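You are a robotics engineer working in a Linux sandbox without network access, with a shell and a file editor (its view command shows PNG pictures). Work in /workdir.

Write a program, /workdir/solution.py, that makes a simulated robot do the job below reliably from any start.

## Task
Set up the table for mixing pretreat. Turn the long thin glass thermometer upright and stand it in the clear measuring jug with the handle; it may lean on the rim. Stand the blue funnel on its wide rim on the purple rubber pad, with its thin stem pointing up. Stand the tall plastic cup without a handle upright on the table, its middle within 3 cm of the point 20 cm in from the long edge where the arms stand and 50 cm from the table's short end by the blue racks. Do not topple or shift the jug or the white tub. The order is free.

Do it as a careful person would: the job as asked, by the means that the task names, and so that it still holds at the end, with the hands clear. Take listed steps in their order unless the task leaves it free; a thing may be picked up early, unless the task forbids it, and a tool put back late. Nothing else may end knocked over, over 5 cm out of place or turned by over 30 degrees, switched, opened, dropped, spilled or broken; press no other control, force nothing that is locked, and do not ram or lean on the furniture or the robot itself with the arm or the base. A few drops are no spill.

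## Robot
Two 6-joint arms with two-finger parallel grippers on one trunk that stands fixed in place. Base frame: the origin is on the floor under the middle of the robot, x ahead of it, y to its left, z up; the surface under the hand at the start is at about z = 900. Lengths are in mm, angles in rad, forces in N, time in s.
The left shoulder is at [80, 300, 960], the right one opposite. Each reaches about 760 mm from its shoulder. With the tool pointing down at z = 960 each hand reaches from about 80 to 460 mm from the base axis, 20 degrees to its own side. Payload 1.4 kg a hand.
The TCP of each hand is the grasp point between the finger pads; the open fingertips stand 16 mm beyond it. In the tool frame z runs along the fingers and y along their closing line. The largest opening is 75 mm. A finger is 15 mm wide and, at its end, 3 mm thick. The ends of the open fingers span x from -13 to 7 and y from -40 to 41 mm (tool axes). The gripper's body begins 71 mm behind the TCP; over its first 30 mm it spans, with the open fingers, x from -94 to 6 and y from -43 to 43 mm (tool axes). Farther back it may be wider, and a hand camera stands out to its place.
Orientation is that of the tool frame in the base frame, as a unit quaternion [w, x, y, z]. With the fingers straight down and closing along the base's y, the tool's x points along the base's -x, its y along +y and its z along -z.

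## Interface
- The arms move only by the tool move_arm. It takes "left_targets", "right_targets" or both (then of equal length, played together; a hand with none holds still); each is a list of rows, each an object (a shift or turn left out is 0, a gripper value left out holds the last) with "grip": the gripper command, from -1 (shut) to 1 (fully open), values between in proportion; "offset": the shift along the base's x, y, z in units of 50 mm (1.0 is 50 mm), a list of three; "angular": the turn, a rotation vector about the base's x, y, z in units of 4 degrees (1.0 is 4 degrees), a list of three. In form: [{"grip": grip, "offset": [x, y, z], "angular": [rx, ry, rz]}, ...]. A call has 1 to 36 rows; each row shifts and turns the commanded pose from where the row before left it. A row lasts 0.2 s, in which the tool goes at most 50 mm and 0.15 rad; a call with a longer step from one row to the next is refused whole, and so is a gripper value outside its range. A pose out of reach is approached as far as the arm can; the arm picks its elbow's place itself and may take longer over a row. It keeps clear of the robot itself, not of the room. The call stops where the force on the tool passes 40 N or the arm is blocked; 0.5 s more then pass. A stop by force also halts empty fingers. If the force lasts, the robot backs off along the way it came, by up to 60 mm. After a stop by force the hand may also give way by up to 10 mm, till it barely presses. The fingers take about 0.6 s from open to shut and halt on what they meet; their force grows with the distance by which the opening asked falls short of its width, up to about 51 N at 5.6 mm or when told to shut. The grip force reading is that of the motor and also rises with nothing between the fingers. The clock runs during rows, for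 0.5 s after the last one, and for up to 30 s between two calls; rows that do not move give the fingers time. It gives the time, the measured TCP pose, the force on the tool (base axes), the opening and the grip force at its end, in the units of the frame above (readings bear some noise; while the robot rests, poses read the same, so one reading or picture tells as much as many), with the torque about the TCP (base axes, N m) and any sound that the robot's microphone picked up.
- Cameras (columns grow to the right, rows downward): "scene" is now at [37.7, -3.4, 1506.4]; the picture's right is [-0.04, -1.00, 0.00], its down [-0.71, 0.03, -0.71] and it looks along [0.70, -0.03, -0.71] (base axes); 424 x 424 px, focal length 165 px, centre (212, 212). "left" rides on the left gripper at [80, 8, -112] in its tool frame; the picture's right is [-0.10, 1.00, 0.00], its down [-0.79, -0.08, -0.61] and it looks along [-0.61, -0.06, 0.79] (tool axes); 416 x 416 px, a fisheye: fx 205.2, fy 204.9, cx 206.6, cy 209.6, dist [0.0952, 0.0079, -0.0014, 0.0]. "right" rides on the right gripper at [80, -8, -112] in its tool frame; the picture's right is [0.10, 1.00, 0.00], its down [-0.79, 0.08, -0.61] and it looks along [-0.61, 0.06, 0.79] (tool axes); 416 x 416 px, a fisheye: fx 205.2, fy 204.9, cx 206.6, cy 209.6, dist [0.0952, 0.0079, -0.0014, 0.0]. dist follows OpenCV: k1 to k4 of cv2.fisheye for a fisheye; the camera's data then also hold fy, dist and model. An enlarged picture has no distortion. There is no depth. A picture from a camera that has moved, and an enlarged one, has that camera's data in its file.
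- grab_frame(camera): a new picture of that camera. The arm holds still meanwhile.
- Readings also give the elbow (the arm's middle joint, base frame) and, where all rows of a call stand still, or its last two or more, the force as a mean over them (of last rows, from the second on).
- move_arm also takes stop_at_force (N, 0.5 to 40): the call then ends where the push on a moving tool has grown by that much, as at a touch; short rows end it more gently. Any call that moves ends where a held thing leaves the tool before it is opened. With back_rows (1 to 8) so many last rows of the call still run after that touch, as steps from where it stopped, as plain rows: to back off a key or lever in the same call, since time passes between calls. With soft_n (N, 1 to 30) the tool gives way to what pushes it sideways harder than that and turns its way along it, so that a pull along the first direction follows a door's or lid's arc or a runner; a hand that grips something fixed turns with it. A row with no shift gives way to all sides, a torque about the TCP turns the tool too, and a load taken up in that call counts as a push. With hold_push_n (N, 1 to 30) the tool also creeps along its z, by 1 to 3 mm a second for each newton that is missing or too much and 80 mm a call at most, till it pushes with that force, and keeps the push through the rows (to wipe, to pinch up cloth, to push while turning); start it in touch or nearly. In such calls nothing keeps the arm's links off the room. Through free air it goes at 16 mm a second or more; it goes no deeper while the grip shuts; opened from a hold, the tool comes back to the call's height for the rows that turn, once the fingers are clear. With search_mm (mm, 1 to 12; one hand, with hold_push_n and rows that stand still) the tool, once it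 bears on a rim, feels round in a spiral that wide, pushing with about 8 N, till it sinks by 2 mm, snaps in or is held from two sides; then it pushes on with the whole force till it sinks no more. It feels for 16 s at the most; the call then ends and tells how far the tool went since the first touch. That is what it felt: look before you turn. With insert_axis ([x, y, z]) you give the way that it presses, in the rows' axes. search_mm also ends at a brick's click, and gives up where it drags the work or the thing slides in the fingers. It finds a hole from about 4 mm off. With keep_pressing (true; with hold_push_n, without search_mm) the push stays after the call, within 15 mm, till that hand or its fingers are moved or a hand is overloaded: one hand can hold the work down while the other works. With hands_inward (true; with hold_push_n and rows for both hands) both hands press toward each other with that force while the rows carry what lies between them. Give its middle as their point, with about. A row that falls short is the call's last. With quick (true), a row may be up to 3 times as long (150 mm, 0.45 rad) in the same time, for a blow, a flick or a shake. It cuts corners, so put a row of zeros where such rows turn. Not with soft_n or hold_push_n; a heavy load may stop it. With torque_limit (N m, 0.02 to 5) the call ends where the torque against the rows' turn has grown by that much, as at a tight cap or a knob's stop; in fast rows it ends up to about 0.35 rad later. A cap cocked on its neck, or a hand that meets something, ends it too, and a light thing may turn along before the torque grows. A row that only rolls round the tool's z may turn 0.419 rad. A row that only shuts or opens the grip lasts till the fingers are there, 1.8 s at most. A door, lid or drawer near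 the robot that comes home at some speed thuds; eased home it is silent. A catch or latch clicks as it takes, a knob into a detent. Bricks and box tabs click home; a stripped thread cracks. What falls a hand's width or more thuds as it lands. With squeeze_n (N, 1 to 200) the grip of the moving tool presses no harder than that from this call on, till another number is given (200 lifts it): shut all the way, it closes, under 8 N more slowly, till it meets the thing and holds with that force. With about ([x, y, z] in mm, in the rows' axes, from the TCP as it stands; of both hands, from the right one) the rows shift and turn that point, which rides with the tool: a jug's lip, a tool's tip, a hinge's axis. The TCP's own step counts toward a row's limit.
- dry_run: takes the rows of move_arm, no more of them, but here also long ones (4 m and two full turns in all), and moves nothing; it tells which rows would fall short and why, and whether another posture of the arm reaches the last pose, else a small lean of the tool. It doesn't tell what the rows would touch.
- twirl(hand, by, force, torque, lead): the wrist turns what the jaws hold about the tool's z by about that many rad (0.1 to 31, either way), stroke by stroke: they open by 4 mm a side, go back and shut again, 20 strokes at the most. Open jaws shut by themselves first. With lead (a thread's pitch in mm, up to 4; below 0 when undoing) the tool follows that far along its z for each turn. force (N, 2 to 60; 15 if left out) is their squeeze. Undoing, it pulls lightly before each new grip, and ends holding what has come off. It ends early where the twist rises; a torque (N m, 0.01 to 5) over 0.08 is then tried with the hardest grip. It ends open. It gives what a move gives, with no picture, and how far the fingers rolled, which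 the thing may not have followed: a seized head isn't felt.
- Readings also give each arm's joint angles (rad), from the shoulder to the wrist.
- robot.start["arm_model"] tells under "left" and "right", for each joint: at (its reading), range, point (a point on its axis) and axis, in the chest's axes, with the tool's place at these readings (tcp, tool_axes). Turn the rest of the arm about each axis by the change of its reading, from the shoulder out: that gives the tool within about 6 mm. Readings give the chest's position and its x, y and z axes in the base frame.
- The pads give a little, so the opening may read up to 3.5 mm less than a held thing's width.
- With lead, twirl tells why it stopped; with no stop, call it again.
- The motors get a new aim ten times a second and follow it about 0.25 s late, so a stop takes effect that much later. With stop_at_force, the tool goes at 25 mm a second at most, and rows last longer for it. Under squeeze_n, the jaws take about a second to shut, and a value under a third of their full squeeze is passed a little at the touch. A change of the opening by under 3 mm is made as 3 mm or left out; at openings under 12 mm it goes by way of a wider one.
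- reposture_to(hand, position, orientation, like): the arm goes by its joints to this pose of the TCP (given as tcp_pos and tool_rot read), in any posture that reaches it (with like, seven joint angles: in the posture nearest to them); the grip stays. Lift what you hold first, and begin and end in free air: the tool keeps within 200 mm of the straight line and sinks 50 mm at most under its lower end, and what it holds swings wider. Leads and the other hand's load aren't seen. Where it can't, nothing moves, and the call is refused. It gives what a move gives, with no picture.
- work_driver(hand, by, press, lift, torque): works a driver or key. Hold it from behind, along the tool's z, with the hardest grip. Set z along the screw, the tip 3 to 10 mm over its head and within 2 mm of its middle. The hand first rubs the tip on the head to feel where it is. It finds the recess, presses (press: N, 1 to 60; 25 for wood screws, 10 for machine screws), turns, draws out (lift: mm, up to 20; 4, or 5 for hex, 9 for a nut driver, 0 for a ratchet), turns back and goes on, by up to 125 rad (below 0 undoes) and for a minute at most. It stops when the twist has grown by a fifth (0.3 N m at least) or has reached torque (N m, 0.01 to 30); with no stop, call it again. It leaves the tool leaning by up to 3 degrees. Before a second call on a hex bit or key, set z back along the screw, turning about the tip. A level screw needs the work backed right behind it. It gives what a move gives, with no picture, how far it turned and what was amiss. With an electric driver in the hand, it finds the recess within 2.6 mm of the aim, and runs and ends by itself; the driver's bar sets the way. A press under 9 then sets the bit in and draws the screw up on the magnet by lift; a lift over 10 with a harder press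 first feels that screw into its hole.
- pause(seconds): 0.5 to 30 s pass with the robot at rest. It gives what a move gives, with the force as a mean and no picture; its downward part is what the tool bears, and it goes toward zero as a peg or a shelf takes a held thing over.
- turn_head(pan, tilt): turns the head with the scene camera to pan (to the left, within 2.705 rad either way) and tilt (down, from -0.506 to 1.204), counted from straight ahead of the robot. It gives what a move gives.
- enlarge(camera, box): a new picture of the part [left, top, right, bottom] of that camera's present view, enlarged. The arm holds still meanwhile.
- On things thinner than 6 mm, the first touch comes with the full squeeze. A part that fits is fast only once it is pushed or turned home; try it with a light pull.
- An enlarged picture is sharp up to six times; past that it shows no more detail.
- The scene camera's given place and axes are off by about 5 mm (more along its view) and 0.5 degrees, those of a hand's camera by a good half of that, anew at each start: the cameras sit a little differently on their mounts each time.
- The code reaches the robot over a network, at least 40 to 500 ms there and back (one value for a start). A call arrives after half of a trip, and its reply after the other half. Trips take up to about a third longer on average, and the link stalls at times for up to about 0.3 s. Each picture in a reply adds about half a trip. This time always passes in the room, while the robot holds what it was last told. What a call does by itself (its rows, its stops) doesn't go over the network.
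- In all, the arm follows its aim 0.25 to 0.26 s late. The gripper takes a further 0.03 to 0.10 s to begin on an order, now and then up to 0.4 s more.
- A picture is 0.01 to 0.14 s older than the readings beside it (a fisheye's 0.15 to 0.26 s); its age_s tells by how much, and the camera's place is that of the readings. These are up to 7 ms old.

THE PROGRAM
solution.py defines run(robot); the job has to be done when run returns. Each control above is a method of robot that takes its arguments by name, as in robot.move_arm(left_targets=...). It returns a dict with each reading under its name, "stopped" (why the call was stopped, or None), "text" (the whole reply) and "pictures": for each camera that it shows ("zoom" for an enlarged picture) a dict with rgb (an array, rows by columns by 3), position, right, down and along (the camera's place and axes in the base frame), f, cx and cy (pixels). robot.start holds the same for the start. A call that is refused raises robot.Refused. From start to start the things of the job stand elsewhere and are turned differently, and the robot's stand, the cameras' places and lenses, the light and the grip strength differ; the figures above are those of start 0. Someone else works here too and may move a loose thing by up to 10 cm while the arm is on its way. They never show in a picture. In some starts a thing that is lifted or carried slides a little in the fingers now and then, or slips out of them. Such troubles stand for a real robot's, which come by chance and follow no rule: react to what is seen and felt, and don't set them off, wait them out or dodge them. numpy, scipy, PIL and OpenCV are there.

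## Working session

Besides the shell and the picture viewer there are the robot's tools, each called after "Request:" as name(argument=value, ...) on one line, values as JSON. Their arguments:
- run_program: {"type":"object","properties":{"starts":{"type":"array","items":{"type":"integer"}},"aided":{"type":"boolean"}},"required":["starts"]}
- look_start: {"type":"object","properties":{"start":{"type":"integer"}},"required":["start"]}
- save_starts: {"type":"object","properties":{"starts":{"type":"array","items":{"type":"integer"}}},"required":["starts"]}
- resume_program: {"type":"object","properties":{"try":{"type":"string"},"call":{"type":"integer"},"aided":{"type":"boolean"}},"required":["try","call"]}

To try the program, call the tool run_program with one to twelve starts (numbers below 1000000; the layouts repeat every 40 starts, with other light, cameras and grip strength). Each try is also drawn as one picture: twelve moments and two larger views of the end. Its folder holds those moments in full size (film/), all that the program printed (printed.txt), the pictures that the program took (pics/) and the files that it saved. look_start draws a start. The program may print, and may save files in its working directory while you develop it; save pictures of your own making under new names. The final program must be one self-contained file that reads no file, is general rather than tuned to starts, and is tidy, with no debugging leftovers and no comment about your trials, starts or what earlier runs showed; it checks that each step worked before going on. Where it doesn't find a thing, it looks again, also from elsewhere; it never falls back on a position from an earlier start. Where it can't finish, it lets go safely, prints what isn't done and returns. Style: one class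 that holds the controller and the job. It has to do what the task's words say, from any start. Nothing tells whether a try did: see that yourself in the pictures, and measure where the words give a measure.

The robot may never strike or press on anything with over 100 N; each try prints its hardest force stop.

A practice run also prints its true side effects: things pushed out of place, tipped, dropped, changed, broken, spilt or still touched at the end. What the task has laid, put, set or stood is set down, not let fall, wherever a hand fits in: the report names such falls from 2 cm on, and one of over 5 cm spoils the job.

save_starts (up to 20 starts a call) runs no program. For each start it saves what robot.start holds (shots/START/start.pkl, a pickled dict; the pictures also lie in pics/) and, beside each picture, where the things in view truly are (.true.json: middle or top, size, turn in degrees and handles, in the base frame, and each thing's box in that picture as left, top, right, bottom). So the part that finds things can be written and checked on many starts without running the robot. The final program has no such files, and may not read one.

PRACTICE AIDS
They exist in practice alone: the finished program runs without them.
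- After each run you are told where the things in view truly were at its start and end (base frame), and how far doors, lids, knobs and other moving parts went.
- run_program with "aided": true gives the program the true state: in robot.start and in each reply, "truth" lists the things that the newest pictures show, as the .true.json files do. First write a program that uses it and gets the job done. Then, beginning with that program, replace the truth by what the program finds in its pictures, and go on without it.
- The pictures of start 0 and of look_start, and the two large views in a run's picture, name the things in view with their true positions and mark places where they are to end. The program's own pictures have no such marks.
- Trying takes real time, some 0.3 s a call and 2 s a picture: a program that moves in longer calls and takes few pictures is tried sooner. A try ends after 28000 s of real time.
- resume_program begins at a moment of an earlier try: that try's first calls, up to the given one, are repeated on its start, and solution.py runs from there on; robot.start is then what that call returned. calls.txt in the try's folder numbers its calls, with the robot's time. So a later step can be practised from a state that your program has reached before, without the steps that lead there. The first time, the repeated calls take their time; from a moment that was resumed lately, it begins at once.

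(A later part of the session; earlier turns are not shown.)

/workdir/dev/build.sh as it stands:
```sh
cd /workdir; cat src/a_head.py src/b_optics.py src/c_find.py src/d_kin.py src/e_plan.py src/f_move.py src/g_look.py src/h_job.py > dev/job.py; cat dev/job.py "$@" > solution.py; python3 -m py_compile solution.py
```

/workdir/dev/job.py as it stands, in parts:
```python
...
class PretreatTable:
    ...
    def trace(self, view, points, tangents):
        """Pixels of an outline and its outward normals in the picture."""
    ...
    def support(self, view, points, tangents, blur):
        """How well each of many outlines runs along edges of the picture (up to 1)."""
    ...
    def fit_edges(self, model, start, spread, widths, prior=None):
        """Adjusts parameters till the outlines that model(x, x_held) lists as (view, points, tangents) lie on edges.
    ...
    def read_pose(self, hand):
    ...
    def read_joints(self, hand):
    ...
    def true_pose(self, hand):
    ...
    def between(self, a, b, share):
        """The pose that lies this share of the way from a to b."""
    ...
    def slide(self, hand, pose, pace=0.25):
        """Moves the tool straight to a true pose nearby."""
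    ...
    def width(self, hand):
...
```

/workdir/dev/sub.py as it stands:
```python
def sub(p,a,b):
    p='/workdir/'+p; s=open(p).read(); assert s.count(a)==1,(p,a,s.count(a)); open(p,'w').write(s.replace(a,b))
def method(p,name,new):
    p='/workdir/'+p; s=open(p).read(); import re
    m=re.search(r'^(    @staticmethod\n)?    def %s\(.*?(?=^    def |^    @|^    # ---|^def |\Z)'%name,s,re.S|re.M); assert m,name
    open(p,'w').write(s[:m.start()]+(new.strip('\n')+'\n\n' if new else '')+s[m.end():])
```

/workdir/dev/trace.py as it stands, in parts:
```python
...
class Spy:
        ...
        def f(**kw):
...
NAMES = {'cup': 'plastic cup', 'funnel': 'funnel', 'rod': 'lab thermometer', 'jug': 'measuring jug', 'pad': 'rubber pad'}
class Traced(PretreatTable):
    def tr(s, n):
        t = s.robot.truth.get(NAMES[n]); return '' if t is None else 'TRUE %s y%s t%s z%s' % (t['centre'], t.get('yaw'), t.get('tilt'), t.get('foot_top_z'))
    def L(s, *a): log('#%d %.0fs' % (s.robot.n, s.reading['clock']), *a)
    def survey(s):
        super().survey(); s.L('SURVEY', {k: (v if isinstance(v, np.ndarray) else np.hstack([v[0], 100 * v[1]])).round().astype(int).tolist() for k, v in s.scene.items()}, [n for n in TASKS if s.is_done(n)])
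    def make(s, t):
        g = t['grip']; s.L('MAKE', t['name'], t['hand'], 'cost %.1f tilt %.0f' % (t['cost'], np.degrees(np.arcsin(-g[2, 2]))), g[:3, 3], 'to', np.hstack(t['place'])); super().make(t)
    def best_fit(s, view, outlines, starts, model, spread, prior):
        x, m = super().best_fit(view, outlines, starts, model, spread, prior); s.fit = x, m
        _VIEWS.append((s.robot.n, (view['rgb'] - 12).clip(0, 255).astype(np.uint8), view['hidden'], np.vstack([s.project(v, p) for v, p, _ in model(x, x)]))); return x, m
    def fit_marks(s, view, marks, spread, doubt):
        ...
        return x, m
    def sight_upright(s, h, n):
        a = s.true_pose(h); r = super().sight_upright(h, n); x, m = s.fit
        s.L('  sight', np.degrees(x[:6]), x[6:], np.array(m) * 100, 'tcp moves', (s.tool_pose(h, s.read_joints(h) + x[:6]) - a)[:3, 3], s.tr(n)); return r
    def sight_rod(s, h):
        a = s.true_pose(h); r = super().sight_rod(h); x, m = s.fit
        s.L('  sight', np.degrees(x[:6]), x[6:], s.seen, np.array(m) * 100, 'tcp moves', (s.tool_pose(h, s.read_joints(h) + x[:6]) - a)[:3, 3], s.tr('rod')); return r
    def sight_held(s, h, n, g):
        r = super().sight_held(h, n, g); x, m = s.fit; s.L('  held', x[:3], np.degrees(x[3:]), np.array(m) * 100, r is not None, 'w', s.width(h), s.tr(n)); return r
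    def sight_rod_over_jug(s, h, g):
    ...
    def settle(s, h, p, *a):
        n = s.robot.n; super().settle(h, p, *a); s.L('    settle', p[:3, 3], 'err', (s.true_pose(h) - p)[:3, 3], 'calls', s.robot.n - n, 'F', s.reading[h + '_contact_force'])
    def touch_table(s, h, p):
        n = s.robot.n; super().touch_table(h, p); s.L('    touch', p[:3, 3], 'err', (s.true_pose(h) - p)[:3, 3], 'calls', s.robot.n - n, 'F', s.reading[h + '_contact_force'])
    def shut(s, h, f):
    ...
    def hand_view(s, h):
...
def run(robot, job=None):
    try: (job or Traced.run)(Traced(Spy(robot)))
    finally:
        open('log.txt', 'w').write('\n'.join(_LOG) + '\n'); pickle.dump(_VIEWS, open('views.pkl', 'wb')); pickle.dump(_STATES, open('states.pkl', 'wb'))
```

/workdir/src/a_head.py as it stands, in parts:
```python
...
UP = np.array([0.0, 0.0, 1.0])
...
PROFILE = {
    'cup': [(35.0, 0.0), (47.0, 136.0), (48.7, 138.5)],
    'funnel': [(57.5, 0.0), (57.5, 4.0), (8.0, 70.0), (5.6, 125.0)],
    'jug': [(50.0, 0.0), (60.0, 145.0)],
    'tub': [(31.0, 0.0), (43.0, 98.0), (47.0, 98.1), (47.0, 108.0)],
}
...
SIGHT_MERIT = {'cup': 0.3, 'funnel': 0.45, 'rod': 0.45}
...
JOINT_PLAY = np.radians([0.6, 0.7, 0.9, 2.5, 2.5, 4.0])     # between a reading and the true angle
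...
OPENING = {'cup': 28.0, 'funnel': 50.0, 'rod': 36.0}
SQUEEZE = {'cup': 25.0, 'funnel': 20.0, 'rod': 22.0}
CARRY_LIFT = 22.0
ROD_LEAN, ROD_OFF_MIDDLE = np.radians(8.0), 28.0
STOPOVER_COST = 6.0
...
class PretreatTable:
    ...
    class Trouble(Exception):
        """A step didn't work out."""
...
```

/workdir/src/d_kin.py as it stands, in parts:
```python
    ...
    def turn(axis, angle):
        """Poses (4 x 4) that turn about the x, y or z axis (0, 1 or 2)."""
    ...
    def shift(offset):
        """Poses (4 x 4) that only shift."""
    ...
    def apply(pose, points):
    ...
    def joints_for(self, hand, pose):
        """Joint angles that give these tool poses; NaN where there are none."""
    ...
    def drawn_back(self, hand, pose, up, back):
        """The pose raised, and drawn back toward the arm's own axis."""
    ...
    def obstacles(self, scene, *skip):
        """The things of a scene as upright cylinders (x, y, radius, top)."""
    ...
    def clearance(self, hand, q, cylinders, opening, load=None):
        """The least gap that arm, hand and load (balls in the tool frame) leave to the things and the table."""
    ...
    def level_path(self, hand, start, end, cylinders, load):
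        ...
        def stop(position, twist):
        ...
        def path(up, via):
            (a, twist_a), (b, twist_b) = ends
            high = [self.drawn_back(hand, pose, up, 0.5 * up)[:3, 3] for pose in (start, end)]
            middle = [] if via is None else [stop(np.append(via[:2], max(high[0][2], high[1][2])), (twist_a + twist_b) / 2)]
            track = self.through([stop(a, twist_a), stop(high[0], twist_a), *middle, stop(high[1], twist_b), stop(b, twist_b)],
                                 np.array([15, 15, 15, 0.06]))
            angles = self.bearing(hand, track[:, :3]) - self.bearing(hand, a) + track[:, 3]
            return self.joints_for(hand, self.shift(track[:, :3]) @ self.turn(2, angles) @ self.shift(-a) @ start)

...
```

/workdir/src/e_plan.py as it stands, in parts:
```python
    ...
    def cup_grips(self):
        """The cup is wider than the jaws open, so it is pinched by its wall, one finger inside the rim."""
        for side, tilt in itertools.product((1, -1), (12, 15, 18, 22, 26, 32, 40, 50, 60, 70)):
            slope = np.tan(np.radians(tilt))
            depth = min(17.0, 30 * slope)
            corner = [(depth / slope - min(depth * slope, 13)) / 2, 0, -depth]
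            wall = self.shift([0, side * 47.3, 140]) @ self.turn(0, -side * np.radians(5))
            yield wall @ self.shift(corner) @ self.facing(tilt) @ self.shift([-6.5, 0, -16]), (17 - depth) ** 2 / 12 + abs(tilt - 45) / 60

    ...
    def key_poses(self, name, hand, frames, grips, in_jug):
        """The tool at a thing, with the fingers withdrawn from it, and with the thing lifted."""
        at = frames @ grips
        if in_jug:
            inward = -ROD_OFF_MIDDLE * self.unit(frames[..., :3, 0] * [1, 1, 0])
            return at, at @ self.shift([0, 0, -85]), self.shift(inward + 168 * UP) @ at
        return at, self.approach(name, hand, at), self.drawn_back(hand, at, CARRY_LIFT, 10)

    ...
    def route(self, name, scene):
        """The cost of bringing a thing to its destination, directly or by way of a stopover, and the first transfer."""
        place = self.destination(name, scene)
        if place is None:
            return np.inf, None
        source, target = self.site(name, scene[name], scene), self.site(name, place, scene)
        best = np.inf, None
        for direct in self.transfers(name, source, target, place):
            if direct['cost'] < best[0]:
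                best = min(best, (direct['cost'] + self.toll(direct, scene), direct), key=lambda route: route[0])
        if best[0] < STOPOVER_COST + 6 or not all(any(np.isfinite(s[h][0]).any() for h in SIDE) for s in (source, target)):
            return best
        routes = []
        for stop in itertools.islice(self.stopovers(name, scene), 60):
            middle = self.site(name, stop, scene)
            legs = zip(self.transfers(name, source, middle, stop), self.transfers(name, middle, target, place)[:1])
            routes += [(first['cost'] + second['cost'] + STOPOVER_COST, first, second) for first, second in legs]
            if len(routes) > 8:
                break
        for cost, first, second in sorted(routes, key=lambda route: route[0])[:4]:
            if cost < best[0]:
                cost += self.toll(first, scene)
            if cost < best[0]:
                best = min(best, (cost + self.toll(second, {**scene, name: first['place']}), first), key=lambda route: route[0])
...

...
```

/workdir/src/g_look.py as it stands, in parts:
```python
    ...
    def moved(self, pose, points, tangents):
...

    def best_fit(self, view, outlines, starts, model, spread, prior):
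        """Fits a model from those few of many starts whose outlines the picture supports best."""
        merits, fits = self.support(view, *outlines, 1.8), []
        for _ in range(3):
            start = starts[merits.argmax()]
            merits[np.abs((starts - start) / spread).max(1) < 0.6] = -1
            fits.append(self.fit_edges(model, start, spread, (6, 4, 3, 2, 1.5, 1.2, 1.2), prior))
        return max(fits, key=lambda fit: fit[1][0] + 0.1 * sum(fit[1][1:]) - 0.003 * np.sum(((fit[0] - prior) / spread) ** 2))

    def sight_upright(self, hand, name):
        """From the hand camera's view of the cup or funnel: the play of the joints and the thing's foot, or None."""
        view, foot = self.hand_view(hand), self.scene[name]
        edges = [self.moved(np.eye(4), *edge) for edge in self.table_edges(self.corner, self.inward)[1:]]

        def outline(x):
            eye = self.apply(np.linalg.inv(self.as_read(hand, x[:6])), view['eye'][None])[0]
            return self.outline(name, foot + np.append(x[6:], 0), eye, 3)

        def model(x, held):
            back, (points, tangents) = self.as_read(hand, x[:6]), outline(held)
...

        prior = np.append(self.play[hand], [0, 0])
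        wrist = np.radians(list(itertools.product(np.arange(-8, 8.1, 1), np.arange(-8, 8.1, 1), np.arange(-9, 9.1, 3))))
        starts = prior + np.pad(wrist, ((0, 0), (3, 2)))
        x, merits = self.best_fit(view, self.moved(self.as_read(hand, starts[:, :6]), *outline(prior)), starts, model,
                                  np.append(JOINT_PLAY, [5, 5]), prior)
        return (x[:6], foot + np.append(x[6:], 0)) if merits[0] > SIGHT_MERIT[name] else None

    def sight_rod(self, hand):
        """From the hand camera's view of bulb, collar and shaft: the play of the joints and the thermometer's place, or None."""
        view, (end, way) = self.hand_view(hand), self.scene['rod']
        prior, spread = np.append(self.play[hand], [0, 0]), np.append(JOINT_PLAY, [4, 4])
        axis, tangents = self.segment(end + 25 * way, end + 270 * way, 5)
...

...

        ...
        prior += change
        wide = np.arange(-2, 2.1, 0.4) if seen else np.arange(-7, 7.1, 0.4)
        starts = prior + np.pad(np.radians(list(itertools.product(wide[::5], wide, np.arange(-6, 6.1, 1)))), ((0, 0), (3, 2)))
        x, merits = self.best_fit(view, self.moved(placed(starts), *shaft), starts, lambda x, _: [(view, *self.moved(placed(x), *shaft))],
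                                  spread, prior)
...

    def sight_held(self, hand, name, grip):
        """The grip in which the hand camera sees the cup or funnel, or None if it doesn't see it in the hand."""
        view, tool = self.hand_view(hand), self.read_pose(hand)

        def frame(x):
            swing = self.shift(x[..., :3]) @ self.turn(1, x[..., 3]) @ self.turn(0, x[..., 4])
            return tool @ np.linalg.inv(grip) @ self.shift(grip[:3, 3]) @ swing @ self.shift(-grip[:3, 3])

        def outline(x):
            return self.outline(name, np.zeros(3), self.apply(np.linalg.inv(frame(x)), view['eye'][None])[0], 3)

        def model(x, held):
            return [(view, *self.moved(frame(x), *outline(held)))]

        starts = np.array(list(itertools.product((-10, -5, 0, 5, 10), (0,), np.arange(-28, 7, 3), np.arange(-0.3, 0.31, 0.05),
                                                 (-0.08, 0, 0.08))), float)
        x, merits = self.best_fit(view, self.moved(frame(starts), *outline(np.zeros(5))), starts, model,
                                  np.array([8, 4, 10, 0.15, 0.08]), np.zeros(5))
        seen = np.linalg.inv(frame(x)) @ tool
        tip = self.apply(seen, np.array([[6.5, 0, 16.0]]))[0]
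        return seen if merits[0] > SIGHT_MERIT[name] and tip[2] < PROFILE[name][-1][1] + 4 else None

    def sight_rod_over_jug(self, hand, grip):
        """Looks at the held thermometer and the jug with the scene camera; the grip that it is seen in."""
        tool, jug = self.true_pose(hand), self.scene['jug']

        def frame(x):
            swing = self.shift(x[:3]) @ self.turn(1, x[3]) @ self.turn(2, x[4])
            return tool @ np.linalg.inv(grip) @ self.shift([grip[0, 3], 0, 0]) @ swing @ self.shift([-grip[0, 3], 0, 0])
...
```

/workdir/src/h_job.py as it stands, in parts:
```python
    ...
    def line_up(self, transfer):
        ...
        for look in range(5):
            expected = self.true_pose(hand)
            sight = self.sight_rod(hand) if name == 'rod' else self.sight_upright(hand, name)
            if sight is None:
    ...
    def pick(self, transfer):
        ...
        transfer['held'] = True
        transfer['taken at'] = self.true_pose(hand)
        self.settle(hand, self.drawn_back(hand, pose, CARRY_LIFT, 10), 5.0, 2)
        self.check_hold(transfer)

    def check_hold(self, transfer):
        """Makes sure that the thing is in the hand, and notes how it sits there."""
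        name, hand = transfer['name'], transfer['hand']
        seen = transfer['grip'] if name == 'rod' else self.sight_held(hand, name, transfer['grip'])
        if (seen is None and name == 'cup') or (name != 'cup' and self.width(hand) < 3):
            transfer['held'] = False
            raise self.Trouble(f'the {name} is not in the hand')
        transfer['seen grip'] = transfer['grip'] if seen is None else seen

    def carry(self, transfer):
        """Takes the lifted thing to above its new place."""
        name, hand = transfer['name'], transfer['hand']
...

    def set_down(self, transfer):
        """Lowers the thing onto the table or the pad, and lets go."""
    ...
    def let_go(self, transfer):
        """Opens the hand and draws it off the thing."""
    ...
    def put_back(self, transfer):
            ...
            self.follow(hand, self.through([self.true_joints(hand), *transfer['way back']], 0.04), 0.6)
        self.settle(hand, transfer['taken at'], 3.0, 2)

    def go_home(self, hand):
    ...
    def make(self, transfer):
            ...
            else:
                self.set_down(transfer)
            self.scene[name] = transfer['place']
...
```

View /workdir/m.png

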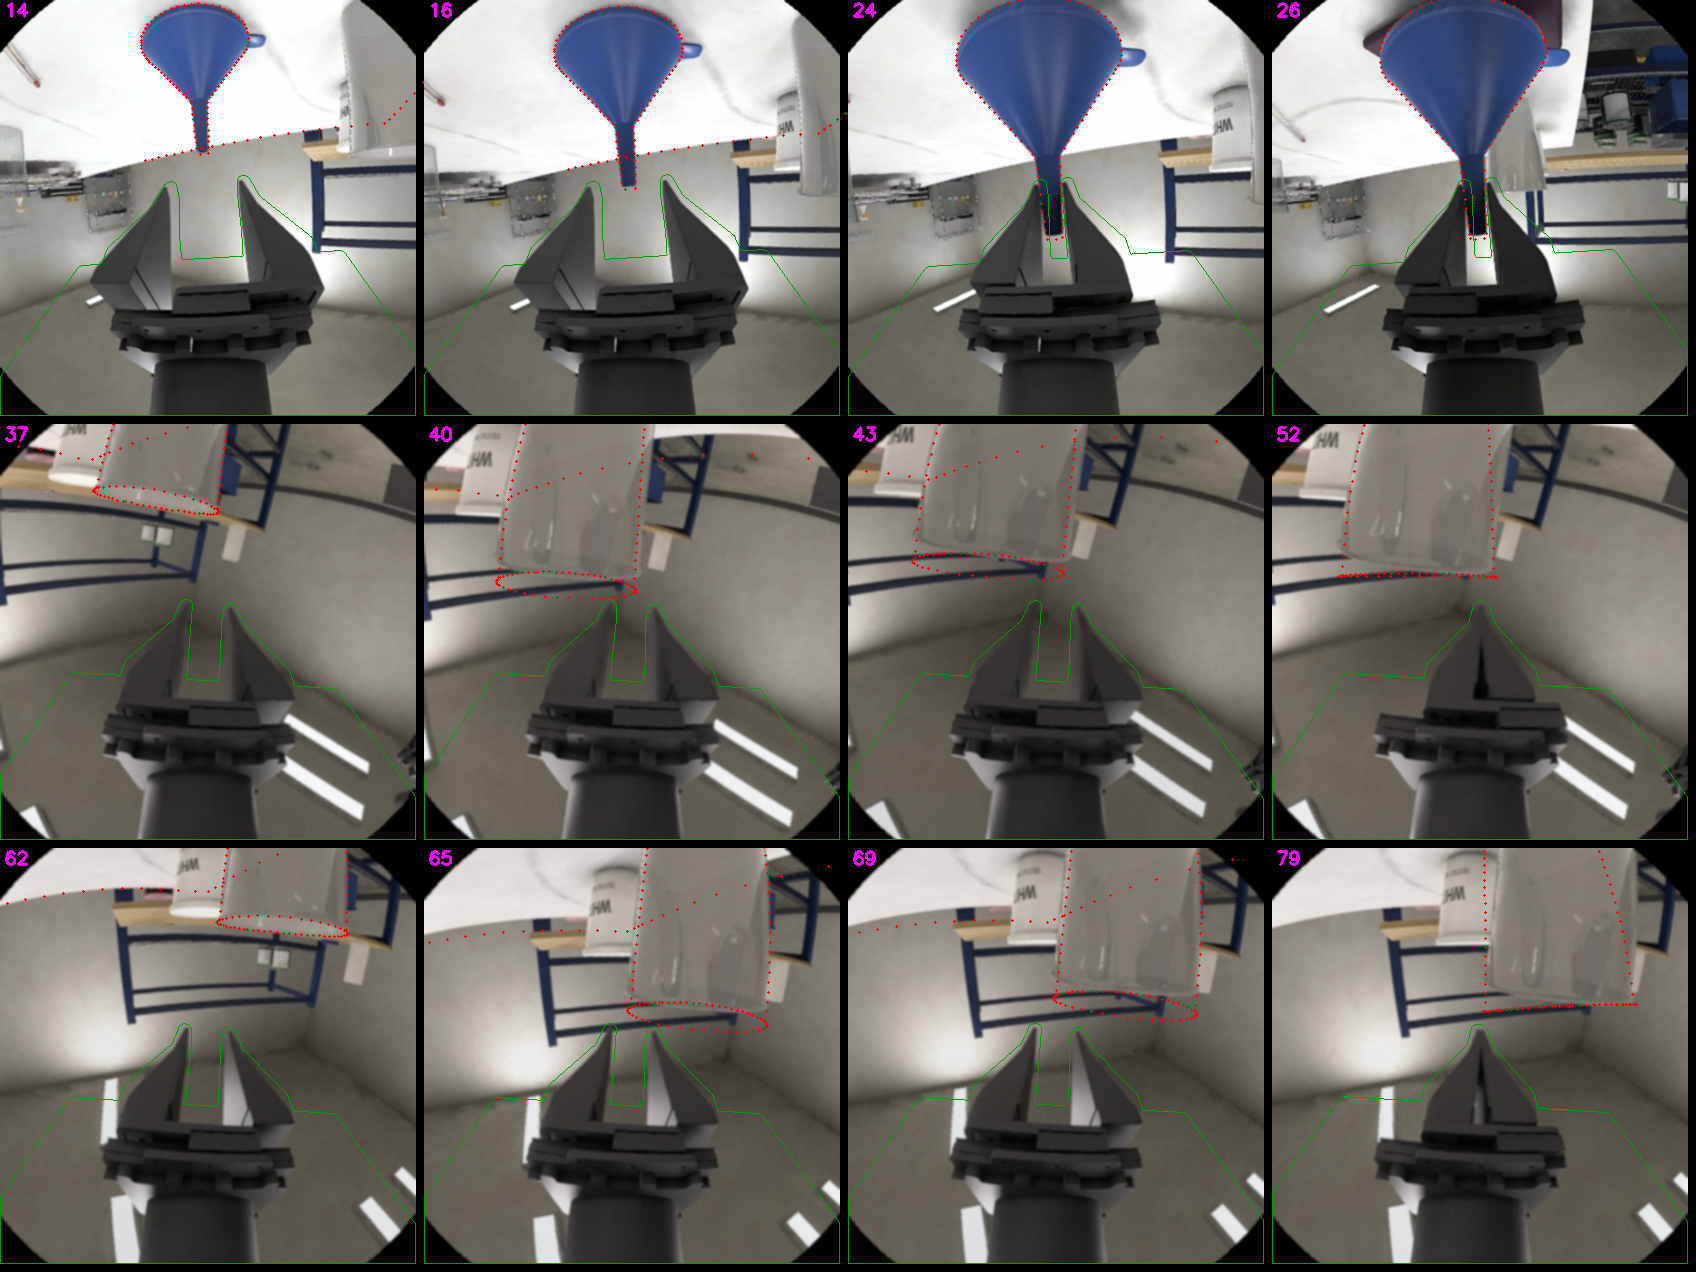

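```bash
cd /workdir && python3 - <<'E'
import sys; sys.path.insert(0,'dev')
from sub import *
sub('src/a_head.py',"CARRY_LIFT = 22.0","CARRY_LIFT = 30.0")
method('src/g_look.py','best_fit','''
    def best_fit(self, view, outlines, starts, model, spread, prior):
        """Fits a model from those few of many starts whose outlines the picture supports best."""
        def oddness(x):
            return 0.004 * np.sum(((x - prior) / spread) ** 2, -1)

        merits, fits = self.support(view, *outlines, 1.8) - oddness(starts), []
        for _ in range(3):
            start = starts[merits.argmax()]
            merits[np.abs((starts - start) / spread).max(1) < 0.6] = -1
            fits.append(self.fit_edges(model, start, spread, (4, 3, 2, 1.5, 1.2, 1.2), prior))
        return max(fits, key=lambda fit: fit[1][0] + 0.1 * sum(fit[1][1:]) - oddness(fit[0]))

    @staticmethod
    def wrist_guesses(prior, doubt, counts):
        """Parameter sets that spread the three wrist joints' play round that of the prior."""
        grid = itertools.product(*(np.linspace(-1, 1, count) * np.radians(8 * doubt) for count in counts))
        return prior + np.pad(list(grid), ((0, 0), (3, len(prior) - 6)))
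''')
sub('src/g_look.py',"def sight_upright(self, hand, name):","def sight_upright(self, hand, name, doubt):")
sub('src/g_look.py',"""        wrist = np.radians(list(itertools.product(np.arange(-8, 8.1, 1), np.arange(-8, 8.1, 1), np.arange(-9, 9.1, 3))))
        starts = prior + np.pad(wrist, ((0, 0), (3, 2)))
""","""        starts = self.wrist_guesses(prior, doubt, (17, 17, 7))
""")
sub('src/g_look.py',"np.append(JOINT_PLAY, [5, 5]), prior)","doubt * np.append(JOINT_PLAY, [5, 5]) + [0, 0, 0, 0, 0, 0, 1.5, 1.5], prior)")
sub('src/g_look.py',"def sight_rod(self, hand):","def sight_rod(self, hand, doubt):")
sub('src/g_look.py',"np.append(JOINT_PLAY, [4, 4])","np.append(doubt * JOINT_PLAY, [4, 4])")
sub('src/g_look.py',"""        wide = np.arange(-2, 2.1, 0.4) if seen else np.arange(-7, 7.1, 0.4)
        starts = prior + np.pad(np.radians(list(itertools.product(wide[::5], wide, np.arange(-6, 6.1, 1)))), ((0, 0), (3, 2)))
""","""        starts = self.wrist_guesses(prior, doubt * (0.6 if seen else 1), (5, 31, 13))
""")
method('src/g_look.py','sight_held','''
    def sight_held(self, hand, name, grip):
        """The grip in which the hand camera sees the cup or funnel, or None if it doesn't see it in the hand."""
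        view, tool = self.hand_view(hand), self.read_pose(hand)

        def frame(x):
            swing = self.shift(x[..., :3]) @ self.turn(1, x[..., 3]) @ self.turn(0, x[..., 4])
            return tool @ np.linalg.inv(grip) @ self.shift(grip[:3, 3]) @ swing @ self.shift(-grip[:3, 3])

        def outline(x):
            return self.outline(name, np.zeros(3), self.apply(np.linalg.inv(frame(x)), view['eye'][None])[0], 3)

        def model(x, held):
            return [(view, *self.moved(frame(x), *outline(held)))]

        fits = []
        for swing in (0.03, 0.3):
            starts = np.array(list(itertools.product((-8, -4, 0, 4, 8), (-3, 0, 3), np.arange(-24, 7, 3), swing * np.linspace(-2.5, 2.5, 11),
                                                     (-0.06, 0, 0.06))), float)
            fits.append(self.best_fit(view, self.moved(frame(starts), *outline(np.zeros(5))), starts, model,
                                      np.array([5, 3, 8, swing, 0.05]), np.zeros(5)))
            if fits[0][1][0] > 0.7:
                break
        x, merits = fits[-1] if fits[-1][1][0] > fits[0][1][0] + 0.15 else fits[0]
        seen = np.linalg.inv(frame(x)) @ tool
        tip = self.apply(seen, np.array([[6.5, 0, 16.0]]))[0]
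        return seen if merits[0] > SIGHT_MERIT[name] and tip[2] < PROFILE[name][-1][1] + 4 else None
''')
sub('src/h_job.py',"sight = self.sight_rod(hand) if name == 'rod' else self.sight_upright(hand, name)","doubt = 1.0 if look == 0 else 0.2\n            sight = self.sight_rod(hand, doubt) if name == 'rod' else self.sight_upright(hand, name, doubt)")
sub('src/h_job.py',"            expected = self.true_pose(hand)\n","")
sub('src/h_job.py',"""        transfer['taken at'] = self.true_pose(hand)
        self.settle(hand, self.drawn_back(hand, pose, CARRY_LIFT, 10), 5.0, 2)
""","""        transfer['taken at'] = self.true_pose(hand)
        transfer['seen grip'] = transfer['grip'] if name == 'rod' else np.linalg.inv(transfer['from']) @ transfer['taken at']
        self.settle(hand, self.drawn_back(hand, pose, CARRY_LIFT, 12), 5.0, 2)
""")
sub('src/e_plan.py',"self.drawn_back(hand, at, CARRY_LIFT, 10)","self.drawn_back(hand, at, CARRY_LIFT, 12)")
method('src/h_job.py','check_hold','''
    def check_hold(self, transfer):
        """Makes sure that the thing is in the hand, and notes how it sits there."""
        name, hand = transfer['name'], transfer['hand']
        seen = None if name == 'rod' else self.sight_held(hand, name, transfer['seen grip'])
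        if self.width(hand) < 3 and (seen is None or name != 'cup'):
            transfer['held'] = False
            raise self.Trouble(f'the {name} is not in the hand')
        if seen is not None:
            transfer['seen grip'] = seen
''')
method('src/h_job.py','set_down','''
    def resting_pose(self, transfer, frame):
        """The tool pose that rests the held thing on its place, as upright as the arm can hold it there."""
        name, hand, grip = transfer['name'], transfer['hand'], transfer['seen grip']
        radius = PROFILE[name][0][0] if name in PROFILE else 0.0
        for share in (1.0, 0.7, 0.4, 0.0):
            pose = self.between(frame @ transfer['grip'], frame @ grip, share)
            thing = pose @ np.linalg.inv(grip)
            pose = self.shift(frame[:3, 3] + radius * np.hypot(*thing[:2, 2]) * UP - thing[:3, 3]) @ pose
            q = self.joints_for(hand, self.shift(np.outer([-2, 10], UP)) @ pose)
            if self.clearance(hand, q, self.obstacles(self.scene, name), OPENING[name]).min() > 0:
                break
        return pose

    def set_down(self, transfer, frame):
        """Lowers the thing onto the table or the pad, and lets go."""
        hand, pose = transfer['hand'], self.resting_pose(transfer, frame)
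        self.settle(hand, self.shift(10 * UP) @ pose, 3.0, 2)
        if transfer['name'] == 'rod':
            self.slide(hand, self.shift(-5 * UP) @ pose, 0.1)
        else:
            self.settle(hand, self.shift(-1.5 * UP) @ pose, 4.0, 1)
        self.let_go(transfer)
''')
sub('src/h_job.py',"self.set_down(transfer)","self.set_down(transfer, transfer['to'])")
sub('src/h_job.py',"        self.settle(hand, transfer['taken at'], 3.0, 2)\n","        self.set_down(transfer, transfer['from'])\n")
sub('src/h_job.py',"""        transfer['taken at'] = self.true_pose(hand)
        transfer['seen grip'] = transfer['grip'] if name == 'rod' else np.linalg.inv(transfer['from']) @ transfer['taken at']
""","""        transfer['seen grip'] = transfer['grip'] if name == 'rod' else np.linalg.inv(transfer['from']) @ self.true_pose(hand)
""")
# carry at the higher of both heights
sub('src/d_kin.py',"""            high = [self.drawn_back(hand, pose, up, 0.5 * up)[:3, 3] for pose in (start, end)]
            middle = [] if via is None else [stop(np.append(via[:2], max(high[0][2], high[1][2])), (twist_a + twist_b) / 2)]
""","""            level = max(a[2], b[2]) + up
            high = [self.drawn_back(hand, pose, level - pose[2, 3], 0.5 * (level - pose[2, 3]))[:3, 3] for pose in (start, end)]
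            middle = [] if via is None else [stop(np.append(via[:2], level), (twist_a + twist_b) / 2)]
""")
sub('src/e_plan.py',"(17 - depth) ** 2 / 12 + abs(tilt - 45) / 60","(17 - depth) ** 2 / 8 + abs(tilt - 45) / 60")
sub('src/e_plan.py',"best[0] < STOPOVER_COST + 6","best[0] < STOPOVER_COST + 3")
# trace
sub('dev/trace.py',"def sight_upright(s, h, n):","def sight_upright(s, h, n, d):")
sub('dev/trace.py',"super().sight_upright(h, n)","super().sight_upright(h, n, d)")
sub('dev/trace.py',"def sight_rod(s, h):","def sight_rod(s, h, d):")
sub('dev/trace.py',"super().sight_rod(h)","super().sight_rod(h, d)")
sub('dev/trace.py',"""        r = super().sight_held(h, n, g); x, m = s.fit; s.L('  held', x[:3], np.degrees(x[3:]), np.array(m) * 100, r is not None, 'w', s.width(h), s.tr(n)); return r""",
"""        s.fits = []; r = super().sight_held(h, n, g); f = s.true_pose(h) @ np.linalg.inv(g if r is None else r)
        s.L('  held', *[np.r_[x[:3], np.degrees(x[3:]), 100 * m[0]].round().astype(int) for x, m in s.fits], r is not None, 'foot', f[:3, 3], 'tilt %.0f' % np.degrees(np.arccos(f[2, 2])), 'w', s.width(h), s.tr(n)); return r""")
sub('dev/trace.py',"spread, prior); s.fit = x, m\n","spread, prior); s.fit = x, m; s.fits.append((x, m))\n")
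sub('dev/trace.py',"class Traced(PretreatTable):\n","""_JOINTS = []
class Traced(PretreatTable):
    fits = []
    def command(s, h, poses, pace):
        q0 = s.read_joints(h); super().command(h, poses, pace); p = s.play[h]; s.play[h] = 0 * p; _JOINTS.append((s.robot.n, h, q0, s.joints_for(h, s.aim[h]), s.read_joints(h), s.reading[h + '_contact_force'], s.width(h))); s.play[h] = p
""")
sub('dev/trace.py',"pickle.dump(_STATES,","pickle.dump(_JOINTS, open('joints.pkl', 'wb')); pickle.dump(_STATES,")
sub('dev/trace.py',"'F', s.reading[h + '_contact_force'])\n    def touch_table",")\n    def touch_table")
E
sh dev/build.sh dev/trace.py
```

```text
(no output)
```

Request:
run_program(starts=[1,3,4,5], aided=true)

```text
start 1: the program ran to its end; ended at 237 s after 125 calls; force stops 0; side effects: none; picture: runs/016_start1/film.png
truly, at the start (base frame, mm): lab thermometer middle [433.0, -57.0, 905.0], turned -91.0 degrees; measuring jug middle [575.0, -323.0, 972.0], turned -55.0 degrees; funnel middle [743.0, 10.0, 962.0], turned 103.0 degrees; rubber pad middle [491.0, 287.0, 906.0], turned -82.0 degrees; plastic cup middle [678.0, 287.0, 970.0], turned 92.0 degrees; white table far end top [780.0, -120.0, 900.0], turned 0.0 degrees; white ink tub middle [951.0, 19.0, 954.0], turned 156.0 degrees
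truly, at the end (base frame, mm): lab thermometer middle [529.0, -316.0, 1028.0], turned -176.0 degrees; measuring jug middle [575.0, -323.0, 972.0], turned -55.0 degrees; funnel middle [478.0, 292.0, 974.0], turned 129.0 degrees; rubber pad middle [491.0, 287.0, 906.0], turned -82.0 degrees; plastic cup middle [591.0, -102.0, 970.0], turned 53.0 degrees; white table far end top [780.0, -120.0, 900.0], turned 0.0 degrees; white ink tub middle [951.0, 19.0, 954.0], turned 156.0 degrees
Moving the rod: the right hand does not see the rod where it was
The table is set.

start 3: the program ran to its end; ended at 1227 s after 489 calls; force stops 0; side effects: measuring jug was pushed out of place; picture: runs/016_start3/film.png
truly, at the start (base frame, mm): lab thermometer middle [425.0, 23.0, 905.0], turned 78.0 degrees; measuring jug middle [374.0, -219.0, 972.0], turned 7.0 degrees; funnel middle [583.0, 103.0, 962.0], turned 93.0 degrees; rubber pad middle [425.0, 329.0, 906.0], turned -111.0 degrees; plastic cup middle [669.0, 311.0, 970.0], turned -103.0 degrees; white table far end top [680.0, 80.0, 900.0], turned 0.0 degrees; white ink tub middle [803.0, 178.0, 954.0], turned 50.0 degrees; sleeve hoop middle [427.0, -504.0, 989.0], turned -16.0 degrees; sleeve hoop middle [443.0, -510.0, 974.0], turned 0.0 degrees; bar clamp middle [322.0, -704.0, 791.0], turned 0.0 degrees; sleeve platen middle [473.0, -709.0, 941.0], turned 0.0 degrees; clamp jaw middle [259.0, -704.0, 774.0], slid to 0.5 (shut 0.0, open -105.0)
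truly, at the end (base frame, mm): lab thermometer middle [426.0, 27.0, 905.0], turned 77.0 degrees; measuring jug middle [323.0, -273.0, 972.0], turned 5.0 degrees; funnel middle [406.0, 333.0, 974.0], turned 118.0 degrees; rubber pad middle [425.0, 329.0, 906.0], turned -111.0 degrees; plastic cup middle [669.0, 311.0, 970.0], turned -103.0 degrees; white table far end top [680.0, 80.0, 900.0], turned 0.0 degrees; white ink tub middle [803.0, 178.0, 954.0], turned 50.0 degrees; bar clamp middle [322.0, -704.0, 791.0], turned 0.0 degrees; sleeve hoop middle [427.0, -504.0, 989.0], turned -16.0 degrees; sleeve hoop middle [443.0, -510.0, 974.0], turned 0.0 degrees
truly, parts that move: clamp jaw slides from 0 (shut) to -105 (open) mm: 0.5 at the start, 0.5 to 0.5 on the way, 0.5 at the end
Moving the rod: the thermometer's bulb doesn't show over the jug
Moving the rod: the thermometer's bulb doesn't show over the jug
Moving the rod: the thermometer's bulb doesn't show over the jug
Moving the rod: the thermometer's bulb doesn't show over the jug
Moving the rod: the thermometer's bulb doesn't show over the jug
Moving the rod: the jug is not where it was
Moving the rod: the thermometer's bulb doesn't show over the jug
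Moving the rod: the thermometer's bulb doesn't show over the jug
Moving the rod: the jug is not where it was
Moving the rod: the jug is not where it was
Moving the rod: the jug is not where it was
Moving the rod: the jug is not where it was
Moving the rod: the jug is not where it was
Moving the rod: the jug is not where it was
Moving the rod: the jug is not where it was
Not done: the cup does not stand on its spot; the thermometer does not stand in the jug

start 4: the program ran to its end; ended at 149 s after 87 calls; force stops 0; side effects: none; picture: runs/016_start4/film.png
truly, at the start (base frame, mm): lab thermometer middle [401.0, 24.0, 905.0], turned -41.0 degrees; measuring jug middle [418.0, -301.0, 972.0], turned 174.0 degrees; funnel middle [724.0, 66.0, 962.0], turned -31.0 degrees; rubber pad middle [550.0, 225.0, 906.0], turned -104.0 degrees; plastic cup middle [717.0, 353.0, 970.0], turned -21.0 degrees; white table far end top [680.0, -20.0, 900.0], turned 0.0 degrees; white ink tub middle [800.0, 221.0, 954.0], turned 170.0 degrees; sleeve hoop middle [427.0, -604.0, 989.0], turned -16.0 degrees; sleeve hoop middle [443.0, -610.0, 974.0], turned 0.0 degrees; bar clamp middle [322.0, -804.0, 791.0], turned 0.0 degrees; sleeve platen middle [473.0, -809.0, 941.0], turned 0.0 degrees
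truly, at the end (base frame, mm): lab thermometer middle [401.0, -343.0, 1052.0], turned -128.0 degrees; measuring jug middle [418.0, -301.0, 972.0], turned 174.0 degrees; funnel middle [555.0, 219.0, 974.0], turned -21.0 degrees; rubber pad middle [550.0, 225.0, 906.0], turned -104.0 degrees; plastic cup middle [504.0, -4.0, 970.0], turned -67.0 degrees; white table far end top [680.0, -20.0, 900.0], turned 0.0 degrees; white ink tub middle [800.0, 221.0, 954.0], turned 170.0 degrees; sleeve hoop middle [427.0, -604.0, 989.0], turned -16.0 degrees; bar clamp middle [322.0, -804.0, 791.0], turned 0.0 degrees; sleeve hoop middle [443.0, -610.0, 974.0], turned 0.0 degrees
The table is set.

start 5: the program ran to its end; ended at 217 s after 107 calls; force stops 0; side effects: none; picture: runs/016_start5/film.png
truly, at the start (base frame, mm): lab thermometer middle [418.0, -108.0, 905.0], turned 126.0 degrees; measuring jug middle [482.0, -472.0, 972.0], turned -61.0 degrees; funnel middle [616.0, -36.0, 962.0], turned 59.0 degrees; rubber pad middle [471.0, 150.0, 906.0], turned -93.0 degrees; plastic cup middle [651.0, 136.0, 970.0], turned -76.0 degrees; white table far end top [730.0, -270.0, 900.0], turned 0.0 degrees; white ink tub middle [823.0, 131.0, 954.0], turned -24.0 degrees
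truly, at the end (base frame, mm): lab thermometer middle [437.0, -416.0, 1051.0], turned 135.0 degrees; measuring jug middle [482.0, -472.0, 972.0], turned -61.0 degrees; funnel middle [473.0, 161.0, 974.0], turned 69.0 degrees; rubber pad middle [471.0, 150.0, 906.0], turned -93.0 degrees; plastic cup middle [544.0, -251.0, 970.0], turned -129.0 degrees; white table far end top [730.0, -270.0, 900.0], turned 0.0 degrees; white ink tub middle [823.0, 131.0, 954.0], turned -24.0 degrees
The table is set.
```

```bash
cd /workdir; grep -v settle runs/016_start3/log.txt | cut -c1-200 | sed -n '7,34p'; echo; grep -v settle runs/016_start1/log.txt | cut -c1-200 | sed -n '3,40p'; python3 dev/views.py runs/016_start3 $(grep -B1 "PRINT Moving" runs/016_start3/log.txt | head -0; grep -E "RECOVER" runs/016_start3/log.txt | head -8 | sed 's/#\([0-9]*\).*/\1/')
```

```text
#23 45s   held [-1  0  0 -1  0 86] True foot [411.4 323.3 938.3] tilt 0 w 14.4 TRUE [393.0, 330.0, 1002.0] y118.0 t0 z[939.0, 1065.0]
#31 56s SURVEY {'pad': [426, 328, 912, 36, 93, 0], 'jug': [362, -219, 900], 'tub': [806, 179, 900], 'rod': [396, -123, 905, 21, 98, 0], 'funnel': [414, 326, 912], 'cup': [670, 311, 900]} ['funnel']
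#31 56s MAKE rod left cost 0.7 tilt 90 [205.    0.   11.5] to [ 361.9 -219.4  900.     0.     0.     1. ]
#34 67s   sight [-0.1 -0.8 -0.2 -0.5  2.4  4.2] [ 1.  -0.2] [] [61.6] tcp moves [-4.4 -6.   8.2] TRUE [425.0, 23.0, 905.0] y78.0 t0 z[900.0, 911.0]
#36 70s   sight [-0.1 -0.8 -0.3 -0.3  2.4  3.5] [ 1.7 -1.6] ['yellow'] [53.5] tcp moves [0.1 0.1 0.3] TRUE [425.0, 23.0, 905.0] y78.0 t0 z[900.0, 911.0]
#39 77s     touch [441.7  75.5 916.5] err [0.7 0.7 7.8] calls 2 F [2.0, 0.7, 10.7]
#40 81s   shut w 10.1 23.7
#44 95s   jug [-14.1  -1.    2.5] [ 0.7 -2.1] ['red', 'yellow'] end-jug [  5.5   9.1 161.8] way [-12.   7.  99.] mid [ 349.4 -199.9 1210.4] TRUE [350.0, -204.0, 1210.0] y151.0 t96 z[1060.0, 1360.0]
#47 98s   jug [-1.7 -3.1 -1.3] [0.1 0. ] ['red', 'yellow'] end-jug [ -1.1  -1.5 169. ] way [-9.3  9.2 99.1] mid [ 346.7 -207.  1217.7] TRUE [347.0, -210.0, 1218.0] y134.0 t96 z[1068.0, 1368.0]
PRINT Moving the rod: the thermometer's bulb doesn't show over the jug
#49 102s RECOVER None
#60 129s SURVEY {'pad': [426, 328, 912, 36, 93, 0], 'jug': [362, -219, 900], 'tub': [807, 179, 900], 'rod': [397, -126, 905, 22, 97, 0], 'funnel': [414, 326, 912], 'cup': [670, 311, 900]} ['funnel']
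#60 129s MAKE rod left cost 0.8 tilt 77 [207.9   0.   12.6] to [ 362.  -219.4  900.     0.     0.     1. ]
#63 139s   sight [-0.1 -1.2 -0.6  0.4  4.6  4.8] [ 0.8 -0.2] [] [65.7] tcp moves [-4.8 -4.8  7.1] TRUE [429.0, 19.0, 905.0] y77.0 t0 z[900.0, 911.0]
#65 142s   sight [-0.1 -1.3 -0.6  0.4  4.4  4.1] [-0.7 -5.8] ['yellow'] [62.1] tcp moves [0.9 0.6 0.5] TRUE [429.0, 19.0, 905.0] y77.0 t0 z[900.0, 911.0]
#67 144s   sight [-0.1 -1.3 -0.7  0.4  4.5  4. ] [ 0.2 -0.7] ['yellow'] [61.8] tcp moves [ 0.1 -0.2  0.5] TRUE [429.0, 19.0, 905.0] y77.0 t0 z[900.0, 911.0]
#71 151s     touch [444.2  69.5 917.6] err [ 0.7  1.7 15.9] calls 1 F [4.8, 0.7, 12.3]
#72 154s   shut w 10.1 24.9
#76 168s   jug [-1.8  0.2  0.9] [ 5.6 -1.4] ['red'] end-jug [ -5.4  23.2 170.3] way [-7.   0.  99.8] mid [ 346.2 -196.1 1220. ] TRUE [355.0, -203.0, 1201.0] y166.0 t94 z[1051.0, 1351.0]
#80 173s   jug [-13.4   0.2   2.8] [-2.9 -1.3] ['red', 'yellow'] end-jug [  6.3  -2.8 160.6] way [-13.6  12.5  98.3] mid [ 347.8 -203.4 1208. ] TRUE [354.0, -210.0, 1201.0] y135.0 t99 z[1052.0, 1350.0
PRINT Moving the rod: the thermometer's bulb doesn't show over the jug
#82 177s RECOVER None
#95 207s SURVEY {'pad': [426, 328, 912, 36, 93, 0], 'jug': [362, -219, 900], 'tub': [807, 179, 900], 'rod': [398, -129, 905, 22, 97, 0], 'funnel': [414, 325, 912], 'cup': [670, 311, 900]} ['funnel']
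#95 207s MAKE rod left cost 1.0 tilt 77 [232.9   0.   12.6] to [ 361.9 -219.3  900.     0.     0.     1. ]
#98 218s   sight [ 0.1 -1.8 -1.1  1.4  4.3  5. ] [ 0.5 -1.5] ['yellow'] [70.9] tcp moves [-2.8  2.4  4.4] TRUE [429.0, 16.0, 905.0] y77.0 t0 z[900.0, 911.0]
#100 221s   sight [ 0.1 -1.8 -1.1  1.4  4.4  4.6] [ 0.1 -0.1] ['yellow'] [66.3] tcp moves [ 0.4 -0.3  0.4] TRUE [429.0, 16.0, 905.0] y77.0 t0 z[900.0, 911.0]
#104 228s     touch [450.5  96.  917.6] err [-1.4  3.9 21.1] calls 1 F [4.6, 2.9, 13.2]
#105 233s   shut w 10.1 32.6

#14 29s   sight [-0.1  0.1  0.1  0.7 -1.5  0.6] [2.  0.9] [75.1 54.7 72.3] tcp moves [-1.4  3.6 -4. ] TRUE [678.0, 287.0, 970.0] y92.0 t0 z[900.0, 1040.0]
#16 31s   sight [-0.2  0.1  0.1  0.9 -1.4  0.6] [-0.8  0.9] [73.8 44.3 57.2] tcp moves [-0.6 -0.5 -1.1] TRUE [678.0, 287.0, 970.0] y92.0 t0 z[900.0, 1040.0]
#20 39s   shut w 4.2 24.4
#23 41s   held [ 3 -2  4 -2  3 40] [-2  4  7 -9 -1 43] True foot [669.9 297.1 937.1] tilt 3 w 4.2 TRUE [667.0, 288.0, 1001.0] y88.0 t1 z[930.0, 1073.0]
#25 47s   held [ 2 -1 -5 -1  1 43] [ -3  -1   1 -10   0  43] True foot [597.6 -90.8 931. ] tilt 4 w 3.4 TRUE [592.0, -94.0, 997.0] y54.0 t1 z[926.0, 1069.0]
#34 63s SURVEY {'pad': [483, 289, 912, -14, 99, 0], 'jug': [561, -313, 900], 'tub': [948, 20, 900], 'rod': [428, 93, 905, -1, -100, 0], 'funnel': [740, 0, 900], 'cup': [587, -103, 900]} ['cup']
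#34 63s MAKE funnel left cost 1.5 tilt 8 [ -2.    0.  108.3] to [482.9 289.2 912. ]
#37 73s   sight [-0.3  0.2  0.2  0.6 -0.9  0.8] [2.6 0.2] [90.7  0.  78.7] tcp moves [-0.8 -2.4 -0.2] TRUE [743.0, 10.0, 962.0] y103.0 t0 z[900.0, 1025.0]
#39 76s   sight [-0.3  0.2  0.2  0.7 -0.9  0.9] [-0.7  0.6] [84.7  0.  63.6] tcp moves [-0.1 -0.2 -0.1] TRUE [743.0, 10.0, 962.0] y103.0 t0 z[900.0, 1025.0]
#42 83s   shut w 15.5 18.9
#45 86s   held [-1  1  1 -1  0 87] True foot [729.4   7.7 930.2] tilt 1 w 15.5 TRUE [730.0, 15.0, 990.0] y103.0 t1 z[927.0, 1054.0]
#47 91s   held [ 0  0  1  0  0 80] True foot [468.8 288.3 943.7] tilt 1 w 15.5 TRUE [463.0, 292.0, 1006.0] y128.0 t0 z[943.0, 1069.0]
#56 104s SURVEY {'pad': [483, 289, 912, -13, 99, 0], 'jug': [561, -313, 900], 'tub': [949, 20, 900], 'rod': [428, 93, 905, -1, -100, 0], 'funnel': [481, 289, 912], 'cup': [587, -103, 900]} ['cup', 'fu
#56 104s MAKE rod right cost 0.9 tilt 90 [230.    0.   11.5] to [ 561.2 -313.   900.     0.     0.     1. ]
#60 116s   sight [-0.  -0.3 -0.2  1.2 -0.5 -0.5] [0.8 0.5] ['yellow'] [47.8] tcp moves [-5.1 -0.1  2.6] TRUE [433.0, -57.0, 905.0] y-91.0 t0 z[900.0, 911.0]
#62 119s   sight [-0.  -0.3 -0.2  1.2 -0.5 -0.5] [-0.  0.] [] [1.2] tcp moves [-0. -0. -0.] TRUE [523.0, -73.0, 906.0] y-87.0 t0 z[900.0, 911.0]
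PRINT Moving the rod: the right hand does not see the rod where it was
#62 119s RECOVER None
#68 129s SURVEY {'pad': [483, 289, 912, -12, 99, 0], 'jug': [561, -313, 900], 'tub': [949, 20, 900], 'rod': [507, 76, 905, 6, -100, 0], 'funnel': [481, 289, 912], 'cup': [587, -103, 900]} ['cup', 'fun
#68 129s MAKE rod left cost 4.5 tilt 50 [80.   0.  11.9] to [452.7 122.2 905.   -0.   -1.    0. ]
#71 139s   sight [-0.2  0.8  0.8  1.  -2.7  0.6] [-0.7 -0.1] ['red'] [64.7] tcp moves [  0.6   6.4 -10.3] TRUE [523.0, -73.0, 906.0] y-87.0 t0 z[900.0, 911.0]
#75 144s   sight [-0.2  0.7  0.7  0.8 -2.2  0.6] [2.4 9. ] ['red'] [79.2] tcp moves [-0.3 -2.4  1.9] TRUE [523.0, -73.0, 906.0] y-87.0 t0 z[900.0, 911.0]
#77 145s   sight [-0.3  0.7  0.7  0.8 -2.   0.7] [1.2 2.1] ['red'] [80.6] tcp moves [-0.2 -0.7  0.5] TRUE [523.0, -73.0, 906.0] y-87.0 t0 z[900.0, 911.0]
#81 152s     touch [515.2   7.5 916.9] err [ 0.1 -1.9 -9.7] calls 3 F [5.0, -0.8, 5.2]
#82 155s   shut w 9.7 24.7
#95 177s SURVEY {'pad': [483, 289, 912, -13, 99, 0], 'jug': [561, -313, 900], 'tub': [949, 20, 900], 'rod': [451, 115, 905, 0, -100, 0], 'funnel': [481, 289, 912], 'cup': [587, -103, 900]} ['cup', 'fu
#95 177s MAKE rod right cost 1.6 tilt 90 [205.    0.   11.5] to [ 561.1 -313.   900.     0.     0.     1. ]
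#99 189s   sight [ 0.  -0.5 -0.3  1.7 -1.2 -0.4] [0.4 0. ] [] [46.1] tcp moves [-2.1  1.4  2.2] TRUE [457.0, -36.0, 906.0] y-90.0 t0 z[900.0, 911.0]
#101 192s   sight [-0.  -0.5 -0.4  1.4 -1.1 -0. ] [-3.2  0.7] ['yellow'] [41.8] tcp moves [1.5 0.1 0.4] TRUE [457.0, -36.0, 906.0] y-90.0 t0 z[900.0, 911.0]
#104 198s     touch [449.8 -89.6 916.5] err [ 1.2 -0.6  7.3] calls 2 F [-1.1, -1.9, 8.1]
#105 202s   shut w 10.1 19.9
#109 215s   jug [-19.9  -1.2   4.1] [ 3.6 -0.6] ['red', 'yellow'] end-jug [-15.6   3.2 151. ] way [-7.2 -1.4 99.7] mid [ 534.3 -311.7 1200.6] TRUE [547.0, -314.0, 1196.0] y-153.0 t93 z[1045.0, 1346.0]
#112 217s   jug [-0.5  0.9 -0.5] [ 0. -0.] ['red', 'yellow'] end-jug [ -0.1   1.  170.4] way [-13.3  -0.4  99.1] mid [ 540.7 -312.3 1219. ] TRUE [553.0, -315.0, 1214.0] y-172.0 t97 z[1065.0, 1364.0]
#114 222s   jug [ 1.2 -0.7  0.3] [ 0.4 -0.2] ['red', 'yellow'] end-jug [-17.1   1.   45.7] way [-13.2  -0.6  99.1] mid [ 523.5 -312.2 1094.4] TRUE [536.0, -315.0, 1089.0] y-174.0 t97 z[939.0, 1238.0]
#125 235s SURVEY {'pad': [483, 289, 912, -13, 99, 0], 'jug': [561, -313, 900], 'tub': [949, 20, 900], 'funnel': [481, 289, 912], 'cup': [587, -103, 900], 'rod': [605, -311, 906, -56, -4, 83]} ['cup', 
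PRINT The table is set.
```

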